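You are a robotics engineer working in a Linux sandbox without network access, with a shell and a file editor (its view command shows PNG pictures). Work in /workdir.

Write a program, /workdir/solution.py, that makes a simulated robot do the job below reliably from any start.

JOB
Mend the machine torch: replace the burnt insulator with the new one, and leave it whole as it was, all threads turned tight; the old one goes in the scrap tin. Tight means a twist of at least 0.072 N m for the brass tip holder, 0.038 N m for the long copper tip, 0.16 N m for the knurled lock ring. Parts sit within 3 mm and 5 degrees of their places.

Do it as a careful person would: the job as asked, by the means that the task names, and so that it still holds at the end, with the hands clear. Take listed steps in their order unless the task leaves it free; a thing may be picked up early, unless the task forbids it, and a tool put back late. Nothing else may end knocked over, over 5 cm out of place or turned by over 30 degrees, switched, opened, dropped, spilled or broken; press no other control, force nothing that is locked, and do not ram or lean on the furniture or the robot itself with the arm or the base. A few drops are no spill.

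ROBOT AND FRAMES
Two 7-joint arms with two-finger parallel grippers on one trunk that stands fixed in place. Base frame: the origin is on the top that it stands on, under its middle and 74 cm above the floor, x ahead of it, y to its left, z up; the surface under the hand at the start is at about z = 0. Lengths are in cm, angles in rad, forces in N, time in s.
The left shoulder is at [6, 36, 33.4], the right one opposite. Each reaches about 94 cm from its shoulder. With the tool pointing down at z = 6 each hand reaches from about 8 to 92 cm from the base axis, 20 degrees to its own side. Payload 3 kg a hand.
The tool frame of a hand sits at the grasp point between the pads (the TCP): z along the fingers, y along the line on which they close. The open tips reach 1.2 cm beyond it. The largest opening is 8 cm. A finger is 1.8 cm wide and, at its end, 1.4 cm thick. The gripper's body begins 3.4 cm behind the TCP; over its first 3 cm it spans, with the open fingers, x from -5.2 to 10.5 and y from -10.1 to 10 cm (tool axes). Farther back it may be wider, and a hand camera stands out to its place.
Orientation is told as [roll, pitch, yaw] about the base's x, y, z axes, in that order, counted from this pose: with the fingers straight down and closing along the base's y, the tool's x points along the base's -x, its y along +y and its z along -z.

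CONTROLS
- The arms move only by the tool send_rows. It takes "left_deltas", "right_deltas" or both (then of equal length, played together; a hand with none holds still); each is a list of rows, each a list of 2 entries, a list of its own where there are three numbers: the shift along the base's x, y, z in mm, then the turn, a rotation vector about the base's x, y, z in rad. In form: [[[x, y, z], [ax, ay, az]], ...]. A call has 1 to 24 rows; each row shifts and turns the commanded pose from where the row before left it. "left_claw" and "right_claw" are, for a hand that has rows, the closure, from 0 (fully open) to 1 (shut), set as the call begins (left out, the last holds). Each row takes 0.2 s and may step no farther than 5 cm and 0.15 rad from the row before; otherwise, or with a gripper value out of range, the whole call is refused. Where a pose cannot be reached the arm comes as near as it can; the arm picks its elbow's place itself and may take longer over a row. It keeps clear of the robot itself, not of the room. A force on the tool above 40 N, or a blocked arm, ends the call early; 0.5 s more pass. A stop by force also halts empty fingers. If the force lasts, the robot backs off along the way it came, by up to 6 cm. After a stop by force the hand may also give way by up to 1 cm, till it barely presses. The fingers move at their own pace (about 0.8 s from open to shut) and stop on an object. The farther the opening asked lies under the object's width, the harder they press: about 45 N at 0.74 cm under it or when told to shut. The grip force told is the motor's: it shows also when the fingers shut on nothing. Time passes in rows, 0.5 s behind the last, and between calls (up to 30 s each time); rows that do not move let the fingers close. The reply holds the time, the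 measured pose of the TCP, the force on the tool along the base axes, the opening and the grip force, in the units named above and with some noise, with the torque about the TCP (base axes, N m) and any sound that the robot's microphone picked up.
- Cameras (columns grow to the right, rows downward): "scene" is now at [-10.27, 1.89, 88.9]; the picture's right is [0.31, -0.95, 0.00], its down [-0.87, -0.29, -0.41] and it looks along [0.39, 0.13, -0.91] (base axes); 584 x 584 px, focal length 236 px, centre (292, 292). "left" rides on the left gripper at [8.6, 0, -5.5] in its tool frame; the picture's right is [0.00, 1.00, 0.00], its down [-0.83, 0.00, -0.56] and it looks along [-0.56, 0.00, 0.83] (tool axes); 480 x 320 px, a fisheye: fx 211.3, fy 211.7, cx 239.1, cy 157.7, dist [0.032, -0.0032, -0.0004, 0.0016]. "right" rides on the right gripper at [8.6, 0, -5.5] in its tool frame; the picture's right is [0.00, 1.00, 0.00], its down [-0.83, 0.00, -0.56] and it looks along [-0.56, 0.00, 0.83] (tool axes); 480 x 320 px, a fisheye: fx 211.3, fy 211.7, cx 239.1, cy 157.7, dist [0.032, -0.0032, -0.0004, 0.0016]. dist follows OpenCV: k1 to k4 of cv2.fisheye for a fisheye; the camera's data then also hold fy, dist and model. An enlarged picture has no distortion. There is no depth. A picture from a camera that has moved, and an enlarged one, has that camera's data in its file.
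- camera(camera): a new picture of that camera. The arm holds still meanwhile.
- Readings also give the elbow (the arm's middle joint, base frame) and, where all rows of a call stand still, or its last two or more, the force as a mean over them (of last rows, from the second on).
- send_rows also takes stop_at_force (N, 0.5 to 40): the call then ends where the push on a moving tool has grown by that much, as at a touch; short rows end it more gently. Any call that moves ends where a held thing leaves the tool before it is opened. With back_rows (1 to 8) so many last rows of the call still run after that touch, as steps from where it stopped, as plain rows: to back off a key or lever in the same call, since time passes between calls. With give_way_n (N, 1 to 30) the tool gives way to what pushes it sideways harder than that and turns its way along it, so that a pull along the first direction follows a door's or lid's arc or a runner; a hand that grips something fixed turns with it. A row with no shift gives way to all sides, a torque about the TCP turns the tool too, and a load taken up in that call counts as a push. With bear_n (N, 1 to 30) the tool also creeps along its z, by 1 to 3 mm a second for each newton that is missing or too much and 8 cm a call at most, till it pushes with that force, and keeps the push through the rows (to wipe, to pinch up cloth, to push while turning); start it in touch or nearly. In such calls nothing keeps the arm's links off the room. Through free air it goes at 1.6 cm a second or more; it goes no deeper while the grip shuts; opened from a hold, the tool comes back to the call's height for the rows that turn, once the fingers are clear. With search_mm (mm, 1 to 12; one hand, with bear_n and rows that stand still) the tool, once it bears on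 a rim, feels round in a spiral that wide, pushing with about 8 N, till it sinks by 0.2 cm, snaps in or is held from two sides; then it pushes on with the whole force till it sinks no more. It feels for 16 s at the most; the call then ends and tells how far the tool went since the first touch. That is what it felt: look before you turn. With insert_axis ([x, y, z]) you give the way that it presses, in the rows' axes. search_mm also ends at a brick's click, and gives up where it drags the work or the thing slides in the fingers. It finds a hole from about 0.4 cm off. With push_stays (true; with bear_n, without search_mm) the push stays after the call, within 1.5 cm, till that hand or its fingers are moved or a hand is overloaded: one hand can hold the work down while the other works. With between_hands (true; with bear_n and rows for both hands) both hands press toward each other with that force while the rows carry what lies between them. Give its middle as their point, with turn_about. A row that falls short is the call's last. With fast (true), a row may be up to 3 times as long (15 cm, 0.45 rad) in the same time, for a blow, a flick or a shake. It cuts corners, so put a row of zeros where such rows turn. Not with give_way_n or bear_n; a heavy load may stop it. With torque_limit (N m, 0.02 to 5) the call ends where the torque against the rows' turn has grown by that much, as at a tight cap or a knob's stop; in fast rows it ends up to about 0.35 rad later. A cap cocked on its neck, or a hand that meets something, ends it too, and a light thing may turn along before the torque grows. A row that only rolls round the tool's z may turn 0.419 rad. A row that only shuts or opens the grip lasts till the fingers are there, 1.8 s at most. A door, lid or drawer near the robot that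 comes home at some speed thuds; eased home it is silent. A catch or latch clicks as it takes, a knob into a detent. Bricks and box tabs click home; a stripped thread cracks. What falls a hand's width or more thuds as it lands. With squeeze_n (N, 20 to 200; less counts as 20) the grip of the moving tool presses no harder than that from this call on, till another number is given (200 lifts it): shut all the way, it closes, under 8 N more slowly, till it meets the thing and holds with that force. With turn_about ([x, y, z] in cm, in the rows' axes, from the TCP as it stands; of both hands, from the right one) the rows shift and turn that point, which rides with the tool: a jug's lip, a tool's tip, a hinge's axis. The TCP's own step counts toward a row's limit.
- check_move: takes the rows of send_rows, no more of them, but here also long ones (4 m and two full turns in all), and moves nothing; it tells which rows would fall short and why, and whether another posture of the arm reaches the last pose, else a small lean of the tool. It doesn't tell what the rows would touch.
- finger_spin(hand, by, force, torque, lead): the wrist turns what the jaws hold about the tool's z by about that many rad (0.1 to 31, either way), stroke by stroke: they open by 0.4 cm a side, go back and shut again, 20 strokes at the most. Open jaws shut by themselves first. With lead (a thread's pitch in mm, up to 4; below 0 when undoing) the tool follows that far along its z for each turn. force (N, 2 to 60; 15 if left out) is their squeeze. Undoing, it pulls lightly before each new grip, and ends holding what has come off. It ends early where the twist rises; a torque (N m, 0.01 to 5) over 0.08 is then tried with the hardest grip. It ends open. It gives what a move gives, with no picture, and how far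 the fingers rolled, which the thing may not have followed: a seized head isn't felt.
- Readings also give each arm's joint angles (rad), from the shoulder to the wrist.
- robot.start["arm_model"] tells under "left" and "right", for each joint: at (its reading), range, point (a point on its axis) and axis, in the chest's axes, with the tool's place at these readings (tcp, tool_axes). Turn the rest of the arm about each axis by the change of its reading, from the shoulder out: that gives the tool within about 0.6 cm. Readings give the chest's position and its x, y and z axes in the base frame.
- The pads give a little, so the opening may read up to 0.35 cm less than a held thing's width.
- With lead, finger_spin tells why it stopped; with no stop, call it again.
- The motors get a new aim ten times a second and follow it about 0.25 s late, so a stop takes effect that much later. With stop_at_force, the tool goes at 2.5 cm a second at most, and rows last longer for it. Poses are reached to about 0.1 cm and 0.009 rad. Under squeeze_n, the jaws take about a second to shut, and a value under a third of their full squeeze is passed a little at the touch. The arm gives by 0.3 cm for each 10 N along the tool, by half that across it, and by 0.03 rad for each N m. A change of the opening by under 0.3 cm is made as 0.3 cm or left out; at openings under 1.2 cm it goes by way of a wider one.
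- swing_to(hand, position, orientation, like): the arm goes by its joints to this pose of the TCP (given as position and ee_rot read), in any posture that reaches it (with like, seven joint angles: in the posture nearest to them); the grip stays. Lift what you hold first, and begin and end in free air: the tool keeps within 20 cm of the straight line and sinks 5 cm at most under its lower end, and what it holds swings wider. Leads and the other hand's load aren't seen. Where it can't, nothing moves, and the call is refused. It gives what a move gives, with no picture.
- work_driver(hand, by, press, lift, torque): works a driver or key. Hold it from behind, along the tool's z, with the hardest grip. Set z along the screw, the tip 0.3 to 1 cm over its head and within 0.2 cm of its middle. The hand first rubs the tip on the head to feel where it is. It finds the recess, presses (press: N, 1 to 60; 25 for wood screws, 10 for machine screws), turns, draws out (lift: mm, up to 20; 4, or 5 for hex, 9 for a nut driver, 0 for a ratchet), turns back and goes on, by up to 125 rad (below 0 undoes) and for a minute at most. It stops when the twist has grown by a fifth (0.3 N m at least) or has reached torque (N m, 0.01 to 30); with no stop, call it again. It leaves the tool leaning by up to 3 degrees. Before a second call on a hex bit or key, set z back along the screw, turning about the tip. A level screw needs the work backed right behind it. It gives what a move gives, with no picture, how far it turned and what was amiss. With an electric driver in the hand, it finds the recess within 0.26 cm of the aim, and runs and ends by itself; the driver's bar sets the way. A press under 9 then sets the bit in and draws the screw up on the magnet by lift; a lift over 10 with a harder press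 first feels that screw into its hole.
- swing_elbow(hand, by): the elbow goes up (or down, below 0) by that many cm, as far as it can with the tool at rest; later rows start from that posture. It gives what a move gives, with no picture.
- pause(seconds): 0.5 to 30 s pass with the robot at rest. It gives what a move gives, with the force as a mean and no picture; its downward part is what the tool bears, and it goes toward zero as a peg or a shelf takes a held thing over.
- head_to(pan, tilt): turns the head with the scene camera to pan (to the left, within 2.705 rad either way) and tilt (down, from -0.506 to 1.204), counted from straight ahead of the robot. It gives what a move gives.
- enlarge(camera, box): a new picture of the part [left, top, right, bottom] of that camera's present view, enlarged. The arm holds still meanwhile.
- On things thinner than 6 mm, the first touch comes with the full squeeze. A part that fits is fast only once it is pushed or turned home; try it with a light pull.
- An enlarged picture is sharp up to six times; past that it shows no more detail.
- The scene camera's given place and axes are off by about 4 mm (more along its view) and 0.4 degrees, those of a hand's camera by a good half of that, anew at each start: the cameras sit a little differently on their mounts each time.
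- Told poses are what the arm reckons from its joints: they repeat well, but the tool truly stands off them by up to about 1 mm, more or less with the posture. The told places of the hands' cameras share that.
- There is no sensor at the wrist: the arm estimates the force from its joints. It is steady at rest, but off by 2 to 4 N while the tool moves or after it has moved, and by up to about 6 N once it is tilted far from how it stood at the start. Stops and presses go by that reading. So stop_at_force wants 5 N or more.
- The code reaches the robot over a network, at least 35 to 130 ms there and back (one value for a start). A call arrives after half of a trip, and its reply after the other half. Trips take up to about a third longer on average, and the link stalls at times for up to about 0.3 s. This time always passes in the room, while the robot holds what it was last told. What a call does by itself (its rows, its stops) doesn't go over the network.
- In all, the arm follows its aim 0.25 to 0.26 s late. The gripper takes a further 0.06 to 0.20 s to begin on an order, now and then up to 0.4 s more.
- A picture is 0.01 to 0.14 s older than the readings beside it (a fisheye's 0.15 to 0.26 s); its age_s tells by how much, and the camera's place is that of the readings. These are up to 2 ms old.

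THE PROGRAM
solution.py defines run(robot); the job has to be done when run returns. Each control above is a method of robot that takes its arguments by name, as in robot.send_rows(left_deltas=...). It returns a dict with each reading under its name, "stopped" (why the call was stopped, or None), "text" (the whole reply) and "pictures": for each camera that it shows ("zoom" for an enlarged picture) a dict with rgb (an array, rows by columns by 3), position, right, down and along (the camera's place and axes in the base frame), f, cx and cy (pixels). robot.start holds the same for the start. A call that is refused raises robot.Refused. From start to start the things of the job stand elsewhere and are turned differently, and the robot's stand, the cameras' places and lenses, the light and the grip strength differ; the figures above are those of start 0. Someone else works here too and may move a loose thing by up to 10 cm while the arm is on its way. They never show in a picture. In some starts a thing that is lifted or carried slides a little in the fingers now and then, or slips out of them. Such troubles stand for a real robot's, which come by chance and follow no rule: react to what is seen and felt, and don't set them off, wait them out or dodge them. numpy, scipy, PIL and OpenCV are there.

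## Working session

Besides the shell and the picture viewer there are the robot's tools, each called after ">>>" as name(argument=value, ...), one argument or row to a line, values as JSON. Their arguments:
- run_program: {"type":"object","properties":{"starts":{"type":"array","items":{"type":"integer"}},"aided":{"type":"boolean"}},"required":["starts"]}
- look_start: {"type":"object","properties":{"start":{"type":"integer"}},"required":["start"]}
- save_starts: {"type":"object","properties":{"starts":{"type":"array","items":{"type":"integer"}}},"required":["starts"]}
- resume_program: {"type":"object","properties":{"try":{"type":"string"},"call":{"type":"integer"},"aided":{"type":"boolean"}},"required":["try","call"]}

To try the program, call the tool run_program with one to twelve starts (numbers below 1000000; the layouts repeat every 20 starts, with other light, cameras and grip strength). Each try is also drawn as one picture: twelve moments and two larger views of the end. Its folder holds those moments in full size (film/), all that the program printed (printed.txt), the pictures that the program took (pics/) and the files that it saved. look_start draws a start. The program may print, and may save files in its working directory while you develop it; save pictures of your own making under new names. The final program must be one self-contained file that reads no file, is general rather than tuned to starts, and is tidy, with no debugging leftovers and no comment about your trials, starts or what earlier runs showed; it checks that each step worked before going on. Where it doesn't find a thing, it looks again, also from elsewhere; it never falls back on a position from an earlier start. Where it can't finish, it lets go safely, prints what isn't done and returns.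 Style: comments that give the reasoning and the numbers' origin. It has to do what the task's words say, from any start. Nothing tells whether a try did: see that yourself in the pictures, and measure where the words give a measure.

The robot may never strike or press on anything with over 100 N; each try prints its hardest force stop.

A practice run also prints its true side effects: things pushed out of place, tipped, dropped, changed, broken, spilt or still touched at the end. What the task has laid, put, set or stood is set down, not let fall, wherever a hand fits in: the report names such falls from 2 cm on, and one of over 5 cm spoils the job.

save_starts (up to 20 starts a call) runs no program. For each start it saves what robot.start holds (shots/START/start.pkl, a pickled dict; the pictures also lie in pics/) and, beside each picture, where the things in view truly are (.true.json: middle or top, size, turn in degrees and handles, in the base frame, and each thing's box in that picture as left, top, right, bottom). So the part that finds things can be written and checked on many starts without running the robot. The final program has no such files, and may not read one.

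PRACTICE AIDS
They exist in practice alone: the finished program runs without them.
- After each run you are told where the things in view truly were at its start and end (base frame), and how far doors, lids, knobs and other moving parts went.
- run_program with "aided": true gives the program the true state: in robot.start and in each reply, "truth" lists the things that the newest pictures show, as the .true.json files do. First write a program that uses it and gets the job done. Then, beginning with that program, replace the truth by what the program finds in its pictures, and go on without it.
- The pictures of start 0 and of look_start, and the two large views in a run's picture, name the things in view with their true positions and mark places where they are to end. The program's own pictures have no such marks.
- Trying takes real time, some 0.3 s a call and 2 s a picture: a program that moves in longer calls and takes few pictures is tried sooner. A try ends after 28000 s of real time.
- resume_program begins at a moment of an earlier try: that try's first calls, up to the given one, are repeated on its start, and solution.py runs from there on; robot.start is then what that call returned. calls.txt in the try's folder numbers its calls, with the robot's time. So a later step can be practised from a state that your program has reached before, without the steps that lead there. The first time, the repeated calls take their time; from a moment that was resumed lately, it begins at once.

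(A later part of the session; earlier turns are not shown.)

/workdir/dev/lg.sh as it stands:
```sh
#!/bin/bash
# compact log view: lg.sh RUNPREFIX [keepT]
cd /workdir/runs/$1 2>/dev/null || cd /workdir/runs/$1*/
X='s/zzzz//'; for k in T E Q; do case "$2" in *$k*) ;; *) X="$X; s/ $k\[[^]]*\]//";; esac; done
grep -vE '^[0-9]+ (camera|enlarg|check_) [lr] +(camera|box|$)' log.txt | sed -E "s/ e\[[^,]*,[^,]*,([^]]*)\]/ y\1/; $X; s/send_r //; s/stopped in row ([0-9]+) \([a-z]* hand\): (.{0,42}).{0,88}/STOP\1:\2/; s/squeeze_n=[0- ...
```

>>> run_program(
  starts=[60,62,66,69,74,78],
  aided=true,
)

```text
start 60: the program ran to its end; ended at 354 s after 199 calls; force stops 8, the hardest at 59 N; side effects: none; picture: runs/027_start60/film.png
truly, at the start (base frame, cm): new insulator middle [19.9, -12.7, 0.5], turned 115.0 degrees; long copper nozzle middle [32.0, -2.0, 9.8], turned -90.0 degrees; long copper tip middle [32.0, -2.0, 12.5], turned -90.0 degrees; knurled lock ring middle [32.0, -2.0, 5.4], turned -90.0 degrees; scrap tin top [37.6, 26.0, 0.4], turned -59.0 degrees; torch leaflet middle [52.7, -10.3, 13.3], turned -73.0 degrees; mug middle [66.0, 46.0, 4.8], turned 50.0 degrees; scrap tin middle [37.6, 26.0, 1.5], turned -59.0 degrees
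truly, at the end (base frame, cm): new insulator middle [19.9, -12.7, 0.5], turned 115.0 degrees; long copper nozzle middle [32.0, -2.0, 9.8], turned -91.0 degrees; brass tip holder middle [32.0, -2.0, 10.7], turned -90.0 degrees; long copper tip middle [32.0, -2.0, 12.5], turned -90.0 degrees; knurled lock ring middle [32.0, -2.0, 6.3], turned -36.0 degrees; scrap tin top [37.6, 26.0, 0.4], turned -59.0 degrees; mug middle [66.0, 46.0, 4.8], turned 50.0 degrees; torch leaflet middle [53.0, -10.0, 13.3], turned -74.0 degrees; scrap tin middle [37.6, 26.0, 1.5], turned -59.0 degrees
Stopped, as the left arm did not get to [32. -2. 27.] (stopped in row 3 (left hand): the force on the tool passed its limit at 40 N (the readings are from after the stop); the commanded pose is now the measured one). Not done: take off the nozzle, take off the tip holder, take off the gas diffuser, scrap the burnt insulator, fit the new insulator, fit the gas diffuser, fit the tip holder, tighten the tip holder, tighten the tip, fit the nozzle, tighten the lock ring, clear the hands.

start 62: the program crashed; ended at 579 s after 300 calls; force stops 2, the hardest at 40 N; side effects: none; picture: runs/027_start62/film.png
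truly, at the start (base frame, cm): new insulator middle [11.0, -12.4, 0.5], turned 93.0 degrees; long copper nozzle middle [27.0, -7.0, 9.8], turned -90.0 degrees; long copper tip middle [27.0, -7.0, 12.5], turned -90.0 degrees; knurled lock ring middle [27.0, -7.0, 5.4], turned -90.0 degrees; scrap tin top [31.2, 7.7, 0.4], turned -104.0 degrees; torch leaflet middle [55.0, -14.9, 13.3], turned -79.0 degrees; mug middle [61.0, 41.0, 4.8], turned 50.0 degrees; scrap tin middle [31.2, 7.7, 1.5], turned -104.0 degrees
truly, at the end (base frame, cm): new insulator middle [11.0, -12.4, 0.5], turned 93.0 degrees; gas diffuser middle [27.0, -7.0, 8.8], turned -90.0 degrees; long copper nozzle middle [29.4, -20.7, 4.4], turned -87.0 degrees; brass tip holder middle [39.1, 18.9, 1.1], turned -12.0 degrees; long copper tip middle [39.1, 18.9, 3.0], turned -12.0 degrees; knurled lock ring middle [29.4, -20.8, 0.9], turned -86.0 degrees; burnt insulator middle [27.0, -7.0, 7.5], turned -90.0 degrees; scrap tin top [31.2, 7.7, 0.4], turned -104.0 degrees; scrap tin middle [31.2, 7.7, 1.5], turned -104.0 degrees; torch leaflet middle [55.0, -14.9, 13.3], turned -79.0 degrees
Traceback (most recent call last):
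  File "solution.py", line 1277, in run
    _run(robot)
    ~~~~^^^^^^^
  File "solution.py", line 1261, in run
    setback = job.insist(step, subject)
  File "/workdir/dev/tweak.py", line 18, in ins
    robot.note('ABSENT sits',subject.name); self.sits(subject,subject.seat,0.8)
                                            ~~~~~~~~~^^^^^^^^^^^^^^^^^^^^^^^^^^
  File "/workdir/dev/hooks.py", line 19, in g
    try: r=f(*a,**k)
           ~^^^^^^^^
  File "solution.py", line 871, in sits
    self.over_torch(arm, roll)
    ~~~~~~~~~~~~~~~^^^^^^^^^^^
  File "solution.py", line 736, in over_torch
    self.travel(arm, pose(self.torch, self.stack + 3, arm.heading(self.torch) + roll))
    ~~~~~~~~~~~^^^^^^^^^^^^^^^^^^^^^^^^^^^^^^^^^^^^^^^^^^^^^^^^^^^^^^^^^^^^^^^^^^^^^^^
  File "solution.py", line 724, in travel
    raise Setback(f"the {arm.side} arm has no free way to {goal[:3].round()}")
<run_path>.Setback: the left arm has no free way to [27. -7. 14.]

start 66: the program ran to its end; ended at 781 s after 527 calls; force stops 1, the hardest at 40 N; side effects: none; picture: runs/027_start66/film.png
truly, at the start (base frame, cm): new insulator middle [32.1, -21.9, 0.5], turned -70.0 degrees; long copper nozzle middle [27.0, -12.0, 9.8], turned -90.0 degrees; long copper tip middle [27.0, -12.0, 12.5], turned -90.0 degrees; knurled lock ring middle [27.0, -12.0, 5.4], turned -90.0 degrees; scrap tin top [22.7, 15.4, 0.4], turned -107.0 degrees; torch leaflet middle [57.3, -9.0, 13.3], turned -94.0 degrees; mug middle [61.0, 36.0, 4.8], turned 50.0 degrees
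truly, at the end (base frame, cm): new insulator middle [32.1, -21.9, 0.5], turned -70.0 degrees; gas diffuser middle [27.0, -12.0, 8.8], turned -90.0 degrees; long copper nozzle middle [31.9, 0.8, 4.4], turned -157.0 degrees; brass tip holder middle [39.9, -10.2, 0.8], turned 112.0 degrees; long copper tip middle [38.2, -10.8, 0.8], turned 112.0 degrees; knurled lock ring middle [31.9, 0.9, 0.9], turned -157.0 degrees; burnt insulator middle [27.0, -12.0, 7.5], turned -90.0 degrees; scrap tin top [22.7, 15.4, 0.4], turned -107.0 degrees; mug middle [61.0, 36.0, 4.8], turned 50.0 degrees; torch leaflet middle [57.3, -9.0, 13.3], turned -94.0 degrees
Stopped, as no hand can get at the burnt insulator. Not done: scrap the burnt insulator, fit the new insulator, fit the gas diffuser, fit the tip holder, tighten the tip holder, tighten the tip, fit the nozzle, tighten the lock ring, clear the hands.

start 69: the program ran to its end; ended at 797 s after 443 calls; force stops 1, the hardest at 40 N; side effects: none; picture: runs/027_start69/film.png
truly, at the start (base frame, cm): new insulator middle [28.9, -24.9, 0.5], turned -65.0 degrees; long copper nozzle middle [32.0, -2.0, 9.8], turned -90.0 degrees; long copper tip middle [32.0, -2.0, 12.5], turned -90.0 degrees; knurled lock ring middle [32.0, -2.0, 5.4], turned -90.0 degrees; scrap tin top [25.0, 20.4, 0.4], turned -106.0 degrees; torch leaflet middle [59.1, -7.3, 13.3], turned -78.0 degrees; mug middle [66.0, 46.0, 4.8], turned 50.0 degrees
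truly, at the end (base frame, cm): new insulator middle [20.0, -10.0, 0.5], turned 162.0 degrees; gas diffuser middle [32.0, -2.0, 8.8], turned -90.0 degrees; long copper nozzle middle [37.4, 10.3, 4.4], turned -160.0 degrees; brass tip holder middle [34.1, -16.0, 1.1], turned -17.0 degrees; long copper tip middle [34.1, -16.0, 3.0], turned -17.0 degrees; knurled lock ring middle [37.3, 10.4, 0.9], turned -163.0 degrees; burnt insulator middle [32.0, -2.0, 7.5], turned -90.0 degrees; scrap tin top [25.0, 20.4, 0.4], turned -106.0 degrees; mug middle [66.0, 46.0, 4.8], turned 50.0 degrees
Stopped, as the left arm has no free way to [32. -2. 14.]. Not done: fit the new insulator, fit the gas diffuser, fit the tip holder, tighten the tip holder, tighten the tip, fit the nozzle, tighten the lock ring, clear the hands.

start 74: the program ran to its end; ended at 1283 s after 873 calls; force stops 0; side effects: none; picture: runs/027_start74/film.png
truly, at the start (base frame, cm): new insulator middle [17.8, -13.5, 0.5], turned -145.0 degrees; long copper nozzle middle [32.0, -7.0, 9.8], turned -90.0 degrees; long copper tip middle [32.0, -7.0, 12.5], turned -90.0 degrees; knurled lock ring middle [32.0, -7.0, 5.4], turned -90.0 degrees; scrap tin top [39.2, 13.6, 0.4], turned -70.0 degrees; torch leaflet middle [61.5, -2.1, 13.3], turned -80.0 degrees; mug middle [66.0, 41.0, 4.8], turned 50.0 degrees; scrap tin middle [39.2, 13.6, 1.5], turned -70.0 degrees
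truly, at the end (base frame, cm): new insulator middle [32.0, -7.0, 7.5], turned 157.0 degrees; gas diffuser middle [35.8, -8.7, 1.6], turned -86.0 degrees; long copper nozzle middle [30.5, -21.0, 4.4], turned -105.0 degrees; brass tip holder middle [29.0, 7.0, 1.1], turned -14.0 degrees; long copper tip middle [29.0, 7.0, 3.0], turned -14.0 degrees; knurled lock ring middle [30.5, -21.0, 0.9], turned -107.0 degrees; burnt insulator middle [39.2, 13.5, 0.9], turned -45.0 degrees; scrap tin top [39.2, 13.6, 0.4], turned -70.0 degrees; mug middle [66.0, 41.0, 4.8], turned 50.0 degrees
Stopped, as the fingers do not find the gas diffuser. Not done: fit the gas diffuser, fit the tip holder, tighten the tip holder, tighten the tip, fit the nozzle, tighten the lock ring, clear the hands.

start 78: the program ran to its end; ended at 879 s after 510 calls; force stops 1, the hardest at 40 N; side effects: none; picture: runs/027_start78/film.png
truly, at the start (base frame, cm): new insulator middle [22.4, -12.4, 0.5], turned 76.0 degrees; long copper nozzle middle [27.0, 3.0, 9.8], turned -90.0 degrees; knurled lock ring middle [27.0, 3.0, 5.4], turned -90.0 degrees; scrap tin top [25.4, 32.1, 0.4], turned -53.0 degrees; mug middle [61.0, 51.0, 4.8], turned 50.0 degrees; torch leaflet middle [53.9, -10.0, 13.3], turned -75.0 degrees
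truly, at the end (base frame, cm): new insulator middle [25.1, -11.3, 0.5], turned 38.0 degrees; gas diffuser middle [27.0, 3.0, 8.8], turned -90.0 degrees; long copper nozzle middle [36.0, 16.0, 4.4], turned -115.0 degrees; brass tip holder middle [32.9, -2.6, 0.8], turned -32.0 degrees; long copper tip middle [31.9, -4.2, 0.8], turned -32.0 degrees; knurled lock ring middle [36.0, 16.0, 0.9], turned -83.0 degrees; burnt insulator middle [27.0, 3.0, 7.5], turned -90.0 degrees; scrap tin top [25.4, 32.1, 0.4], turned -53.0 degrees; mug middle [61.0, 51.0, 4.8], turned 50.0 degrees; torch leaflet middle [53.9, -10.0, 13.3], turned -75.0 degrees
Stopped, as the new insulator has slipped out of the fingers. Not done: fit the new insulator, fit the gas diffuser, fit the tip holder, tighten the tip holder, tighten the tip, fit the nozzle, tighten the lock ring, clear the hands.
```

```bash
cd /workdir && dev/lg.sh 027_start60 EQ | sed -n '/>> insist take_off nozzle/,$p' | head -50 | cut -c1-230
```

```text
# >> insist take_off nozzle
# >> lift_off nozzle
156 check_ r every row is in reach 
157 r t296.6 p[37.85,-19.37,36.87] y1.936 F[-0.3,0.2,0.3] w8.0 g0.1 E[-1,-47,63] Q[0.8,-0.6,-0.3,2.6,-0.2,1.2,-1.3] 
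158 r t299.6 p[51.66,-38.78,37.86] y0.271 F[-0.1,0.5,0.4] w8.0 g0.0 E[4,-40,66] Q[0.3,-0.3,-0.4,2.3,-0.1,1.2,-0.2] 
159 r t300.8 p[54.01,-41.95,37.97] y-0.004 F[-0.1,0.4,0.1] w8.0 g0.1 E[7,-39,66] Q[0.3,-0.2,-0.4,2.2,-0.1,1.2,-0.0] 
160 check_ l every row is in reach 
161 l t303.9 p[35.13,4.28,20.41] y-0.832 F[0.3,0.8,0.5] w4.93 g0.0 E[8,33,66] Q[0.7,-0.1,0.1,2.6,0.0,0.7,-0.0] 
162 l t305.1 p[32.08,-2.0,17.49] y-0.972 F[-0.8,-0.1,-0.4] w4.93 g0.1 E[11,29,65] Q[0.8,0.0,0.2,2.5,0.0,0.6,-0.0] 
163 l t306.1 p[32.03,-2.05,17.5] y-0.97 F[-0.6,0.2,-0.4] w4.93 g0.1 E[11,29,65] Q[0.8,0.0,0.2,2.5,0.0,0.6,-0.0] 
164 l t307.0 p[31.98,-1.9,17.47] y-0.97 F[-0.4,-0.1,-0.4] w4.93 g0.0 E[11,29,65] Q[0.8,0.0,0.2,2.5,0.0,0.6,-0.0] 
165 l t311.4 p[31.98,-1.93,11.26] y-0.97 F[-0.1,0.5,1.1] w4.22 g0.0 E[14,25,63] Q[0.8,0.2,0.2,2.5,-0.1,0.4,0.0] stop_at_force=10 
# lower 11.30 10 4.25 -> -0.04
166 l t312.9 p[31.98,-1.92,11.26] y-0.97 F[-0.1,0.9,1.4] w2.54 g21.6 E[14,25,63] Q[0.8,0.2,0.2,2.5,-0.1,0.4,0.0] noz[32.0,-2.0,9.8] y-91 t0
167 l t314.9 p[32.02,-1.92,18.08] y-0.97 F[-0.6,0.4,-1.3] w2.54 g21.6 E[11,29,65] Q[0.8,-0.0,0.2,2.5,0.0,0.6,-0.0] noz[32.0,-2.0,16.6] y-91 t0 ring[32.1,-2.0,12.2] y-34 t0
# SLIP nozzle [32. -2. 18.1 -1. 0. ]
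168 l t316.2 p[31.96,-1.87,21.97] y-0.97 F[-0.3,0.9,-0.5] w3.03 g0.1 E[8,31,66] Q[0.8,-0.1,0.2,2.5,0.0,0.7,-0.0] noz[32.0,-2.0,9.8] y-88 t0 ring[32.0,-2.0,6.3] y-34 t0
169 l t317.9 p[31.96,-1.87,21.95] y-0.97 F[-0.4,0.8,-0.5] w0.0 g3.8 E[8,31,66] Q[0.8,-0.1,0.2,2.5,0.0,0.7,-0.0] 
# !! lift_off Setback the nozzle has slipped out of the fingers
# >> recover nozzle
170 l t318.9 p[31.96,-1.87,21.94] y-0.97 F[-0.3,0.8,-0.4] w1.4 g0.0 E[8,31,66] Q[0.8,-0.1,0.2,2.5,0.0,0.7,-0.0] 
171 l t320.0 p[32.03,-1.91,25.94] y-0.97 F[-0.3,-1.2,-0.1] w1.4 g0.0 E[7,33,66] Q[0.8,-0.2,0.2,2.5,0.0,0.8,-0.0] 
172 check_ l every row is in reach 
173 l t323.3 p[52.33,38.71,37.07] y-0.078 F[-0.6,-0.1,0.6] w1.4 g0.1 E[5,39,66] Q[0.3,-0.3,-0.4,2.3,-0.1,1.2,-0.0] 
174 l t324.2 p[54.01,42.09,37.92] y-0.005 F[-0.1,1.6,0.6] w1.4 g0.0 E[7,39,66] Q[0.3,-0.2,-0.4,2.2,-0.1,1.2,-0.1] 
175 check_ l every row is in reach 
176 l t327.4 p[35.14,4.34,20.39] y-0.834 F[0.2,0.2,0.5] w1.4 g0.1 E[8,33,66] Q[0.7,-0.1,0.1,2.6,0.0,0.7,-0.0] 
177 l t328.6 p[32.04,-2.02,17.5] y-0.972 F[-1.2,0.3,0.7] w1.4 g0.0 E[11,29,65] Q[0.8,0.0,0.2,2.5,0.0,0.6,-0.0] 
# level nozzle [32.03,-2.0] -> (5.42,0.78)
# sits nozzle 5.40 0.80 -> True
# >> lift_off nozzle
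179 check_ l every row is in reach 
180 l t333.3 p[32.03,-1.98,11.27] y-0.97 F[0.1,0.6,1.6] w4.2 g0.0 E[14,26,63] Q[0.8,0.2,0.2,2.5,-0.1,0.4,0.0] stop_at_force=10 
# lower 11.30 10 4.25 -> -0.03
181 l t334.8 p[32.03,-1.98,11.27] y-0.97 F[0.3,0.7,1.8] w2.56 g21.4 E[14,26,63] Q[0.8,0.2,0.2,2.5,-0.1,0.4,0.0] 
182 l t336.0 p[31.94,-1.84,12.34] y-0.971 F[0.5,1.1,-0.8] w2.52 g20.5 E[14,26,64] Q[0.8,0.1,0.2,2.5,-0.0,0.5,0.0] stops so far: 1, the hardest at 40 N|STOP4:the force on the tool passed its limit at noz[32.0,-1.9,10.7] y-91 t1 rin
# !! lift_off Setback the left arm did not get to [32. -2. 27.] (STOP4:the force on the tool passed its limit at 
# >> recover nozzle
183 l t337.1 p[31.91,-1.81,12.39] y-0.969 F[0.2,0.0,-2.1] w2.52 g24.5 E[14,26,64] Q[0.8,0.1,0.2,2.5,-0.0,0.5,0.0] stops so far: 2, the hardest at 59 N|STOP3:the force on the tool passed its limit at noz[32.0,-1.9,10.7] y-92 t1
# !! recover Setback the left arm did not get to [32. -2. 27.] (STOP3:the force on the tool passed its limit at 
# >> recover nozzle
184 l t338.1 p[31.9,-1.78,12.65] y-0.969 F[-0.1,0.3,1.9] w2.52 g24.2 E[14,26,64] Q[0.8,0.1,0.2,2.5,-0.0,0.5,0.0] stops so far: 3, the hardest at 59 N|STOP3:the force on the tool passed its limit at noz[32.0,-2.0,10.4] y-91 t1
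# !! recover Setback the left arm did not get to [32. -2. 27.] (STOP3:the force on the tool passed its limit at 
# >> recover nozzle
185 l t339.0 p[31.89,-1.77,12.96] y-0.969 F[0.8,0.1,-3.0] w2.52 g24.7 E[13,27,64] Q[0.8,0.1,0.2,2.5,-0.0,0.5,0.0] stops so far: 4, the hardest at 59 N|STOP2:the force on the tool passed its limit at noz[32.0,-2.0,10.7] y-91 t1
# !! recover Setback the left arm did not get to [32. -2. 27.] (STOP2:the force on the tool passed its limit at 
# >> recover nozzle
186 l t340.1 p[31.83,-1.68,12.96] y-0.967 F[1.0,-0.9,-4.9] w2.51 g23.9 E[13,27,64] Q[0.8,0.1,0.2,2.5,-0.0,0.5,0.0] stops so far: 5, the hardest at 59 N|STOP3:the force on the tool passed its limit at noz[32.0,-1.9,10.7] y-91 t1
# !! recover Setback the left arm did not get to [32. -2. 27.] (STOP3:the force on the tool passed its limit at 
# >> recover nozzle
```

```bash
cd /workdir && for s in 62 66 69 74 78; do echo == $s; grep -E '^# (SLIP|ABSENT|!!|>> insist)|40 N' runs/027_start$s/log.txt | awk '{k=$0; sub(/^# !! [a-z_]+ /,"",k); if(k!=p)print; p=k}' | sed -E 's/ F\[.*Q\[/ Q[/' | cut -c1-150 | head -32; done
```

```text
== 62
# >> insist survey None
# >> insist unscrew lock ring
# ABSENT search nozzle []
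# >> insist take_off nozzle
# SLIP nozzle [27.1 -7.1 20.  -1.1  0. ]
# !! lift_off Setback the nozzle has slipped out of the fingers
188 send_r l t357.7 p[27.04,-6.99,12.31] e[-0.002,-0.002,-1.114] Q[0.5,0.2,0.6,2.5,-0.2,0.5,0.2]  stops so far: 1, the hardest at 40 N|stopped in row 
# !! lift_off Setback the left arm did not get to [27. -7. 27.] (stopped in row 4 (left hand): the force on the tool passed its limit at 40 N (the rea
189 send_r l t358.8 p[26.98,-6.9,12.33] e[-0.003,-0.002,-1.114] Q[0.5,0.2,0.6,2.5,-0.2,0.5,0.2]  stops so far: 2, the hardest at 40 N|stopped in row 3
# !! recover Setback the left arm did not get to [27. -7. 27.] (stopped in row 3 (left hand): the force on the tool passed its limit at 40 N (the read
190 send_r l t362.6 p[26.96,-6.9,26.89] e[-0.003,0.0,-1.114] Q[0.5,-0.2,0.6,2.4,0.1,0.9,-0.1]  stops so far: 2, the hardest at 40 N noz[26.9,-6.9,25.2
193 send_r l t366.1 p[29.0,-21.06,16.89] e[0.002,0.004,-1.058] Q[0.7,0.5,0.6,1.9,-0.3,0.8,0.4]  stops so far: 2, the hardest at 40 N noz[29.0,-21.0,15
194 send_r l t367.3 p[29.03,-20.99,11.87] e[0.004,0.005,-1.058] Q[0.7,0.6,0.5,2.0,-0.4,0.7,0.4]  stops so far: 2, the hardest at 40 N noz[29.0,-20.9,1
195 send_r l t371.5 p[29.04,-20.98,6.07] e[0.002,0.005,-1.056] Q[0.7,0.7,0.5,1.9,-0.5,0.6,0.4] stop_at_force=6 stops so far: 2, the hardest at 40 N|st
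196 send_r l t372.8 p[29.04,-20.98,6.06] e[0.002,0.005,-1.056] Q[0.7,0.7,0.5,1.9,-0.5,0.6,0.4]  stops so far: 2, the hardest at 40 N noz[29.5,-20.6,4.
197 send_r l t374.0 p[29.07,-21.0,11.12] e[0.002,0.005,-1.056] Q[0.7,0.6,0.5,2.0,-0.4,0.7,0.4]  stops so far: 2, the hardest at 40 N noz[29.4,-20.7,4.
198 send_r l t375.4 p[29.05,-20.95,17.59] e[0.002,0.005,-1.056] Q[0.7,0.5,0.6,1.9,-0.3,0.8,0.3]  stops so far: 2, the hardest at 40 N 
200 send_r l t378.7 p[45.67,21.02,31.22] e[-0.004,0.002,-0.351] Q[0.1,-0.4,0.2,2.5,0.1,1.0,-0.1]  stops so far: 2, the hardest at 40 N 
201 send_r l t380.7 p[54.01,42.05,38.02] e[0.002,-0.002,0.0] Q[-0.1,-0.2,-0.0,2.2,-0.0,1.2,-0.1]  stops so far: 2, the hardest at 40 N 
203 send_r l t384.0 p[26.3,5.1,36.14] e[0.005,-0.003,0.0] Q[0.3,-0.7,0.6,2.5,0.4,1.2,0.6]  stops so far: 2, the hardest at 40 N 
204 send_r l t385.0 p[23.99,1.95,36.01] e[0.003,-0.003,-0.002] Q[0.3,-0.7,0.7,2.5,0.4,1.2,0.7]  stops so far: 2, the hardest at 40 N 
# ABSENT sits nozzle
208 send_r l t388.9 p[27.1,-7.08,17.55] e[0.0,0.002,-1.117] Q[0.3,0.1,0.8,2.5,-0.1,0.6,0.1]  stops so far: 2, the hardest at 40 N 
211 send_r l t391.6 p[27.11,-7.08,17.53] e[-0.002,0.002,-2.117] Q[0.3,0.1,0.8,2.5,-0.1,0.6,-0.9]  stops so far: 2, the hardest at 40 N 
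214 send_r l t394.9 p[27.12,-7.06,17.58] e[0.0,-0.002,-0.511] Q[0.4,0.1,0.7,2.5,-0.1,0.6,0.7]  stops so far: 2, the hardest at 40 N 
215 send_r l t396.3 p[27.06,-7.08,17.56] e[0.0,-0.002,-0.113] Q[0.4,0.1,0.7,2.5,-0.1,0.6,1.1]  stops so far: 2, the hardest at 40 N 
218 send_r l t398.6 p[23.97,1.96,36.01] e[-0.002,0.003,0.002] Q[0.5,-0.6,0.5,2.5,0.3,1.2,0.8]  stops so far: 2, the hardest at 40 N 
221 send_r l t400.6 p[24.01,-14.06,36.07] e[0.0,0.003,0.0] Q[0.4,-0.1,0.8,2.1,0.1,1.1,1.2]  stops so far: 2, the hardest at 40 N 
224 send_r l t403.9 p[23.97,-7.58,36.06] e[0.0,0.002,-1.665] Q[0.6,-0.3,0.6,2.3,0.2,1.1,-0.6]  stops so far: 2, the hardest at 40 N 
225 send_r l t406.9 p[24.01,-1.08,36.03] e[0.004,0.002,2.953] Q[0.9,-0.5,0.2,2.4,0.1,1.1,-2.3]  stops so far: 2, the hardest at 40 N 
226 send_r l t408.1 p[24.01,0.05,35.99] e[0.003,0.002,2.683] Q[0.9,-0.5,0.2,2.5,0.1,1.1,-2.6]  stops so far: 2, the hardest at 40 N 
229 send_r l t411.6 p[37.86,19.43,36.91] e[0.002,-0.002,-1.939] Q[0.3,-0.6,0.1,2.6,0.1,1.2,-1.5]  stops so far: 2, the hardest at 40 N 
== 66
# >> insist survey None
# >> insist unscrew lock ring
# >> insist take_off nozzle
# SLIP nozzle [ 26.9 -12.   19.1  -1.2   0. ]
# !! lift_off Setback the nozzle has slipped out of the fingers
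240 send_r l t414.9 p[26.85,-11.87,12.28] e[-0.002,0.007,-1.161] Q[0.8,0.3,0.3,2.3,-0.2,0.6,0.1]  stops so far: 1, the hardest at 40 N|stopped in row 
# !! lift_off Setback the left arm did not get to [ 27. -12.  27.] (stopped in row 4 (left hand): the force on the tool passed its limit at 40 N (the 
241 send_r l t418.6 p[26.86,-11.84,26.89] e[-0.002,0.007,-1.161] Q[0.8,0.0,0.4,2.2,0.0,0.9,-0.0]  stops so far: 1, the hardest at 40 N noz[26.9,-11.9,
244 send_r l t421.9 p[32.02,0.98,27.04] e[-0.005,0.0,-2.499] Q[0.8,-0.3,0.2,2.5,0.1,0.9,-1.6]  stops so far: 1, the hardest at 40 N noz[32.0,1.0,25.4]
245 send_r l t424.1 p[32.02,1.03,11.82] e[0.0,0.0,-2.506] Q[0.7,0.1,0.2,2.6,-0.0,0.4,-1.5]  stops so far: 1, the hardest at 40 N noz[32.0,1.0,10.2] y-
246 send_r l t428.2 p[32.05,0.99,6.06] e[0.0,0.002,-2.505] Q[0.8,0.3,0.1,2.6,-0.1,0.3,-1.5] stop_at_force=6 stops so far: 1, the hardest at 40 N|stopp
247 send_r l t429.3 p[32.05,0.99,6.05] e[0.0,0.0,-2.505] Q[0.8,0.3,0.1,2.6,-0.1,0.3,-1.5]  stops so far: 1, the hardest at 40 N noz[31.9,0.8,4.4] y-15
248 send_r l t430.5 p[32.04,1.02,11.08] e[0.0,0.002,-2.505] Q[0.7,0.1,0.2,2.6,-0.1,0.4,-1.5]  stops so far: 1, the hardest at 40 N 
249 send_r l t431.8 p[31.96,0.98,17.55] e[0.0,0.0,-2.505] Q[0.7,-0.1,0.2,2.6,0.0,0.6,-1.6]  stops so far: 1, the hardest at 40 N 
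251 send_r l t434.9 p[46.69,28.34,31.2] e[-0.002,-0.002,-0.833] Q[0.2,-0.4,-0.0,2.5,-0.0,1.0,-0.6]  stops so far: 1, the hardest at 40 N 
252 send_r l t436.8 p[54.04,42.02,37.99] e[0.0,-0.005,0.0] Q[-0.0,-0.2,-0.1,2.2,-0.0,1.2,-0.1]  stops so far: 1, the hardest at 40 N 
254 send_r l t439.9 p[26.27,5.12,36.14] e[0.004,-0.005,0.002] Q[0.4,-0.7,0.5,2.5,0.3,1.2,0.7]  stops so far: 1, the hardest at 40 N 
255 send_r l t440.8 p[23.95,2.02,35.98] e[0.0,-0.003,0.0] Q[0.4,-0.7,0.6,2.5,0.4,1.2,0.8]  stops so far: 1, the hardest at 40 N 
# >> insist take_off tip
259 send_r l t444.7 p[26.85,-12.07,17.54] e[0.0,0.0,-1.159] Q[0.4,0.2,0.7,2.3,-0.2,0.7,0.2]  stops so far: 1, the hardest at 40 N 
261 send_r l t446.1 p[26.92,-12.02,18.52] e[0.0,0.0,-1.485] Q[0.4,0.2,0.8,2.3,-0.2,0.7,-0.2]  stops so far: 1, the hardest at 40 N 
262 send_r l t451.2 p[26.91,-12.08,11.09] e[0.002,-0.002,-1.485] Q[0.5,0.4,0.7,2.3,-0.4,0.6,-0.0] stop_at_force=15 stops so far: 1, the hardest at 40 
263 send_r l t455.8 p[26.91,-12.1,11.11] e[0.002,0.0,2.18] Q[0.1,0.6,1.1,2.3,-0.9,0.8,-2.4]  stops so far: 1, the hardest at 40 N 
264 send_r l t456.9 p[26.97,-12.06,11.11] e[0.0,-0.002,2.18] Q[0.1,0.6,1.1,2.3,-0.9,0.8,-2.4] squeeze_n=30 stops so far: 1, the hardest at 40 N 
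265 send_r l t461.3 p[26.95,-11.94,11.17] e[-0.002,0.0,-1.478] Q[0.5,0.4,0.6,2.3,-0.4,0.6,-0.0]  stops so far: 1, the hardest at 40 N hol[27.0,-12.0,1
266 send_r l t466.0 p[26.88,-12.04,11.19] e[-0.003,-0.005,2.18] Q[0.1,0.6,1.1,2.2,-0.9,0.8,-2.4]  stops so far: 1, the hardest at 40 N 
267 send_r l t467.2 p[26.95,-12.0,11.21] e[-0.004,-0.007,2.18] Q[0.1,0.6,1.1,2.2,-0.9,0.8,-2.4] squeeze_n=30 stops so far: 1, the hardest at 40 N 
268 send_r l t471.5 p[26.95,-11.97,11.25] e[-0.003,-0.002,-1.482] Q[0.5,0.4,0.6,2.3,-0.4,0.6,-0.0]  stops so far: 1, the hardest at 40 N hol[27.0,-12.
269 send_r l t476.4 p[26.89,-12.03,11.21] e[-0.002,-0.002,2.184] Q[0.1,0.7,1.1,2.3,-0.9,0.8,-2.3]  stops so far: 1, the hardest at 40 N 
270 send_r l t477.3 p[26.95,-12.02,11.19] e[-0.002,-0.004,2.182] Q[0.1,0.7,1.1,2.3,-0.9,0.8,-2.3] squeeze_n=30 stops so far: 1, the hardest at 40 N ho
271 send_r l t481.6 p[26.95,-11.97,11.23] e[-0.002,-0.002,-1.483] Q[0.5,0.4,0.6,2.3,-0.4,0.6,-0.0]  stops so far: 1, the hardest at 40 N hol[27.0,-12.
272 send_r l t486.8 p[26.87,-12.02,11.27] e[0.002,-0.002,2.175] Q[0.1,0.6,1.1,2.3,-0.9,0.7,-2.4]  stops so far: 1, the hardest at 40 N 
== 69
# >> insist survey None
# >> insist unscrew lock ring
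# >> insist take_off nozzle
# SLIP nozzle [32.1 -2.  20.  -1.   0. ]
# !! lift_off Setback the nozzle has slipped out of the fingers
137 send_r l t297.2 p[32.0,-1.94,12.36] e[-0.005,0.005,-0.965] Q[1.2,0.1,-0.2,2.5,0.1,0.5,-0.1]  stops so far: 1, the hardest at 40 N|stopped in row 4
# !! lift_off Setback the left arm did not get to [32. -2. 27.] (stopped in row 4 (left hand): the force on the tool passed its limit at 40 N (the rea
138 send_r l t301.1 p[31.95,-1.88,26.88] e[0.002,0.007,-0.967] Q[1.2,-0.2,-0.2,2.4,-0.1,0.9,0.0]  stops so far: 1, the hardest at 40 N noz[31.9,-1.9,2
141 send_r l t304.9 p[36.55,9.87,27.03] e[0.002,-0.002,-2.248] Q[1.3,-0.4,-0.5,2.6,-0.3,0.9,-1.3]  stops so far: 1, the hardest at 40 N noz[36.5,9.8,2
142 send_r l t308.0 p[36.84,10.9,11.81] e[0.002,0.0,-2.384] Q[1.4,0.0,-0.7,2.7,0.0,0.4,-1.7]  stops so far: 1, the hardest at 40 N noz[36.8,10.9,10.1]
143 send_r l t312.1 p[36.9,10.94,6.12] e[0.002,0.0,-2.384] Q[1.3,0.2,-0.5,2.7,0.5,0.2,-2.1] stop_at_force=6 stops so far: 1, the hardest at 40 N|stopp
144 send_r l t313.2 p[36.9,10.95,6.11] e[0.002,0.0,-2.384] Q[1.3,0.3,-0.5,2.7,0.5,0.2,-2.1]  stops so far: 1, the hardest at 40 N noz[37.3,10.4,4.4] y
145 send_r l t314.4 p[36.9,10.96,11.07] e[0.002,0.0,-2.384] Q[1.4,0.1,-0.7,2.7,0.1,0.4,-1.8]  stops so far: 1, the hardest at 40 N noz[37.4,10.3,4.4] 
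146 send_r l t315.9 p[36.93,10.98,17.56] e[0.004,0.0,-2.384] Q[1.4,-0.2,-0.7,2.7,-0.2,0.6,-1.5]  stops so far: 1, the hardest at 40 N 
148 send_r l t319.1 p[48.25,31.66,31.2] e[-0.002,0.002,-0.789] Q[0.8,-0.4,-0.6,2.5,-0.3,1.0,-0.5]  stops so far: 1, the hardest at 40 N 
149 send_r l t321.2 p[53.98,42.06,38.02] e[-0.001,0.002,0.002] Q[0.6,-0.3,-0.7,2.2,-0.2,1.2,0.0]  stops so far: 1, the hardest at 40 N 
151 send_r l t324.5 p[26.32,5.13,36.14] e[0.0,0.0,0.002] Q[0.9,-0.6,0.1,2.6,0.0,1.2,1.0]  stops so far: 1, the hardest at 40 N 
152 send_r l t325.5 p[24.01,2.05,35.98] e[0.0,0.002,0.002] Q[0.9,-0.5,0.1,2.5,0.1,1.2,1.0]  stops so far: 1, the hardest at 40 N 
# >> insist take_off tip
156 send_r l t329.3 p[32.05,-2.02,17.52] e[0.002,0.0,-0.97] Q[1.0,0.0,-0.0,2.5,-0.0,0.6,0.0]  stops so far: 1, the hardest at 40 N 
158 send_r l t330.9 p[32.06,-2.01,18.53] e[-0.003,-0.002,-1.293] Q[1.0,-0.0,0.0,2.5,0.0,0.6,-0.3]  stops so far: 1, the hardest at 40 N 
159 send_r l t336.1 p[32.07,-2.0,11.11] e[-0.003,-0.002,-1.293] Q[1.0,0.2,0.0,2.5,0.0,0.4,-0.3] stop_at_force=15 stops so far: 1, the hardest at 40 N 
160 send_r l t340.7 p[32.05,-2.04,11.07] e[-0.002,-0.002,2.37] Q[0.6,0.2,0.3,2.5,-0.1,0.4,-2.8]  stops so far: 1, the hardest at 40 N 
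161 send_r l t341.8 p[32.06,-2.02,11.07] e[-0.002,-0.002,2.372] Q[0.6,0.2,0.3,2.5,-0.1,0.4,-2.8] squeeze_n=30 stops so far: 1, the hardest at 40 N 
162 send_r l t346.2 p[32.06,-2.01,11.12] e[-0.002,0.0,-1.283] Q[1.0,0.2,-0.0,2.5,0.0,0.4,-0.3]  stops so far: 1, the hardest at 40 N hol[32.0,-2.0,10.
163 send_r l t351.2 p[32.08,-1.98,11.08] e[0.0,0.0,2.374] Q[0.6,0.2,0.3,2.5,-0.1,0.4,-2.8]  stops so far: 1, the hardest at 40 N 
164 send_r l t352.4 p[32.03,-2.04,11.2] e[0.0,0.0,2.375] Q[0.6,0.2,0.3,2.5,-0.1,0.4,-2.8] squeeze_n=30 stops so far: 1, the hardest at 40 N hol[32.0,-
165 send_r l t356.9 p[32.04,-2.05,11.25] e[0.0,-0.002,-1.286] Q[1.0,0.2,-0.0,2.5,0.0,0.4,-0.3]  stops so far: 1, the hardest at 40 N hol[32.0,-2.0,10.
166 send_r l t361.7 p[32.01,-2.04,11.2] e[-0.002,0.0,2.374] Q[0.7,0.2,0.3,2.5,-0.1,0.4,-2.9]  stops so far: 1, the hardest at 40 N 
167 send_r l t362.7 p[32.02,-2.03,11.19] e[-0.002,0.0,2.374] Q[0.7,0.2,0.3,2.5,-0.1,0.4,-2.8] squeeze_n=30 stops so far: 1, the hardest at 40 N 
168 send_r l t367.1 p[32.05,-2.07,11.24] e[-0.002,-0.003,-1.29] Q[1.0,0.2,-0.0,2.5,0.0,0.4,-0.3]  stops so far: 1, the hardest at 40 N hol[32.0,-2.0,1
169 send_r l t372.0 p[32.03,-2.03,11.25] e[0.002,-0.002,2.372] Q[0.7,0.2,0.3,2.5,-0.1,0.4,-2.9]  stops so far: 1, the hardest at 40 N 
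== 74
# >> insist survey None
# >> insist unscrew lock ring
# ABSENT search nozzle []
# >> insist take_off nozzle
# SLIP nozzle [32.  -7.1 25.9 -1.   0. ]
# !! lift_off Setback the nozzle has slipped out of the fingers
# ABSENT sits nozzle
# ABSENT search tip holder [0.31]
# >> insist take_off tip
# SLIP tip holder [32.  -7.  13.3  0.2  0. ]
# !! set_down Setback the tip holder has slipped out of the fingers
# ABSENT sits tip holder
# ABSENT search gas diffuser [0.49, 0.4, 0.58, 0.53, 0.47, 0.45, 0.31, 0.45, 0.54, 0.35, 0.52, 0.59, 0.41, 0.56, 0.35, 0.58, 0.55, 0.45]
# >> insist take_off gas
# SLIP gas diffuser [34.6 -8.  15.  -1.   0. ]
# !! set_down Setback the gas diffuser has slipped out of the fingers
# ABSENT sits gas diffuser
# ABSENT search burnt insulator [0.51, 0.49, 0.3, 0.49, 0.52, 0.47, 0.13, 0.34, 0.27, 0.56, 0.3, 0.15, 0.42, 0.7, 0.55, 0.24, 0.6, 0.51]
# >> insist scrap burnt
# SLIP burnt insulator [32.  -7.  12.1 -1.   0. ]
# !! lift_off Setback the burnt insulator has slipped out of the fingers
# ABSENT sits burnt insulator
# >> insist put_on new
# SLIP new insulator [ 17.9 -13.4   9.7  -0.    0. ]
# !! put_on Setback the new insulator has slipped out of the fingers
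# >> insist put_on gas
# !! move Setback no hand can get at the gas diffuser
# !! pick Setback the fingers do not find the gas diffuser
# !! move Setback no hand can get at the gas diffuser
# !! pick Setback the fingers do not find the gas diffuser
# >> insist <lambda> None
== 78
# >> insist survey None
# >> insist unscrew lock ring
# >> insist take_off nozzle
# SLIP nozzle [27.   3.1 18.1 -1.   0. ]
# !! lift_off Setback the nozzle has slipped out of the fingers
175 send_r l t358.6 p[26.92,3.11,12.33] e[0.004,-0.002,-1.009] Q[0.9,-0.0,0.1,2.8,-0.0,0.4,0.0]  stops so far: 1, the hardest at 40 N|stopped in row 4
# !! lift_off Setback the left arm did not get to [27.  3. 27.] (stopped in row 4 (left hand): the force on the tool passed its limit at 40 N (the rea
176 send_r l t362.4 p[26.93,3.19,26.89] e[0.002,-0.002,-1.009] Q[0.9,-0.4,0.1,2.7,0.0,0.9,-0.0]  stops so far: 1, the hardest at 40 N noz[26.9,3.1,24.
179 send_r l t366.0 p[35.97,16.08,19.5] e[-0.005,0.002,-1.368] Q[0.8,-0.3,-0.3,2.8,-0.1,0.7,-0.7]  stops so far: 1, the hardest at 40 N noz[36.0,16.0,
180 send_r l t367.5 p[36.01,16.05,11.9] e[-0.007,0.002,-1.369] Q[0.9,-0.1,-0.3,2.8,-0.1,0.4,-0.7]  stops so far: 1, the hardest at 40 N noz[36.0,16.0,
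181 send_r l t371.1 p[36.02,16.03,7.06] e[-0.007,0.004,-1.369] Q[0.9,0.1,-0.2,2.8,0.1,0.2,-0.9] stop_at_force=6 stops so far: 1, the hardest at 40 N|s
182 send_r l t372.4 p[36.06,16.01,7.04] e[0.005,-0.002,-1.369] Q[0.9,0.1,-0.2,2.8,0.1,0.2,-0.9] stop_at_force=6 stops so far: 1, the hardest at 40 N|s
183 send_r l t373.8 p[35.99,16.06,7.03] e[-0.003,0.002,-1.375] Q[0.9,0.1,-0.2,2.8,0.1,0.2,-0.9]  stops so far: 1, the hardest at 40 N 
184 send_r l t375.0 p[35.95,16.09,11.1] e[-0.003,0.002,-1.375] Q[0.9,-0.0,-0.3,2.9,-0.0,0.3,-0.8]  stops so far: 1, the hardest at 40 N 
185 send_r l t376.4 p[35.97,16.0,17.58] e[-0.003,0.002,-1.375] Q[0.8,-0.3,-0.3,2.8,-0.1,0.6,-0.7]  stops so far: 1, the hardest at 40 N 
187 send_r l t379.5 p[53.93,42.05,38.04] e[0.001,0.002,-0.002] Q[0.4,-0.3,-0.4,2.2,-0.1,1.2,-0.0]  stops so far: 1, the hardest at 40 N 
189 send_r l t382.8 p[26.16,5.1,36.18] e[0.005,-0.003,-0.002] Q[0.7,-0.6,0.3,2.5,0.1,1.2,0.9]  stops so far: 1, the hardest at 40 N 
190 send_r l t383.8 p[23.92,2.02,35.96] e[0.004,0.0,-0.004] Q[0.7,-0.6,0.3,2.5,0.2,1.2,0.9]  stops so far: 1, the hardest at 40 N 
# >> insist take_off tip
194 send_r l t387.9 p[26.9,3.01,17.58] e[-0.005,0.002,-1.01] Q[0.8,-0.2,0.2,2.7,0.1,0.6,-0.1]  stops so far: 1, the hardest at 40 N 
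196 send_r l t389.4 p[26.89,3.03,18.6] e[-0.005,0.0,-1.33] Q[0.9,-0.2,0.1,2.7,0.1,0.6,-0.4]  stops so far: 1, the hardest at 40 N 
197 send_r l t394.5 p[26.86,2.99,11.17] e[-0.005,0.0,-1.33] Q[0.8,0.0,0.2,2.8,0.0,0.4,-0.3] stop_at_force=15 stops so far: 1, the hardest at 40 N 
198 send_r l t399.1 p[26.88,3.0,11.07] e[-0.001,0.005,2.328] Q[0.7,0.0,0.3,2.8,-0.0,0.4,-2.9]  stops so far: 1, the hardest at 40 N 
199 send_r l t400.9 p[26.96,3.09,11.19] e[0.0,0.005,2.334] Q[0.7,0.0,0.3,2.8,-0.0,0.4,-2.9] squeeze_n=30 stops so far: 1, the hardest at 40 N 
200 send_r l t405.3 p[27.04,2.96,11.24] e[0.003,0.002,-1.327] Q[0.8,0.0,0.2,2.8,-0.0,0.4,-0.3]  stops so far: 1, the hardest at 40 N hol[27.0,3.0,10.7
201 send_r l t410.6 p[26.9,3.0,11.23] e[0.0,0.001,2.332] Q[0.7,0.0,0.3,2.8,-0.0,0.4,-2.9]  stops so far: 1, the hardest at 40 N 
202 send_r l t412.5 p[26.96,3.1,11.17] e[0.0,0.002,2.337] Q[0.7,0.0,0.3,2.8,-0.0,0.4,-2.9] squeeze_n=30 stops so far: 1, the hardest at 40 N hol[27.0,
203 send_r l t416.9 p[27.03,2.96,11.23] e[0.003,0.002,-1.328] Q[0.7,0.0,0.3,2.8,-0.0,0.4,-0.3]  stops so far: 1, the hardest at 40 N hol[27.0,3.0,10.8
204 send_r l t422.2 p[26.84,2.97,11.17] e[0.002,0.002,2.33] Q[0.6,0.0,0.4,2.8,-0.0,0.4,-2.9]  stops so far: 1, the hardest at 40 N 
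205 send_r l t424.2 p[26.92,3.11,11.23] e[0.0,0.0,2.337] Q[0.6,0.0,0.4,2.8,-0.0,0.4,-2.9] squeeze_n=30 stops so far: 1, the hardest at 40 N hol[27.0,3
206 send_r l t428.6 p[27.02,3.02,11.31] e[0.004,0.002,-1.325] Q[0.7,0.0,0.3,2.8,-0.0,0.4,-0.3]  stops so far: 1, the hardest at 40 N hol[27.0,3.0,10.9
207 send_r l t434.0 p[26.88,3.02,11.26] e[0.0,0.002,2.33] Q[0.6,0.0,0.4,2.8,-0.0,0.4,-2.9]  stops so far: 1, the hardest at 40 N 
```

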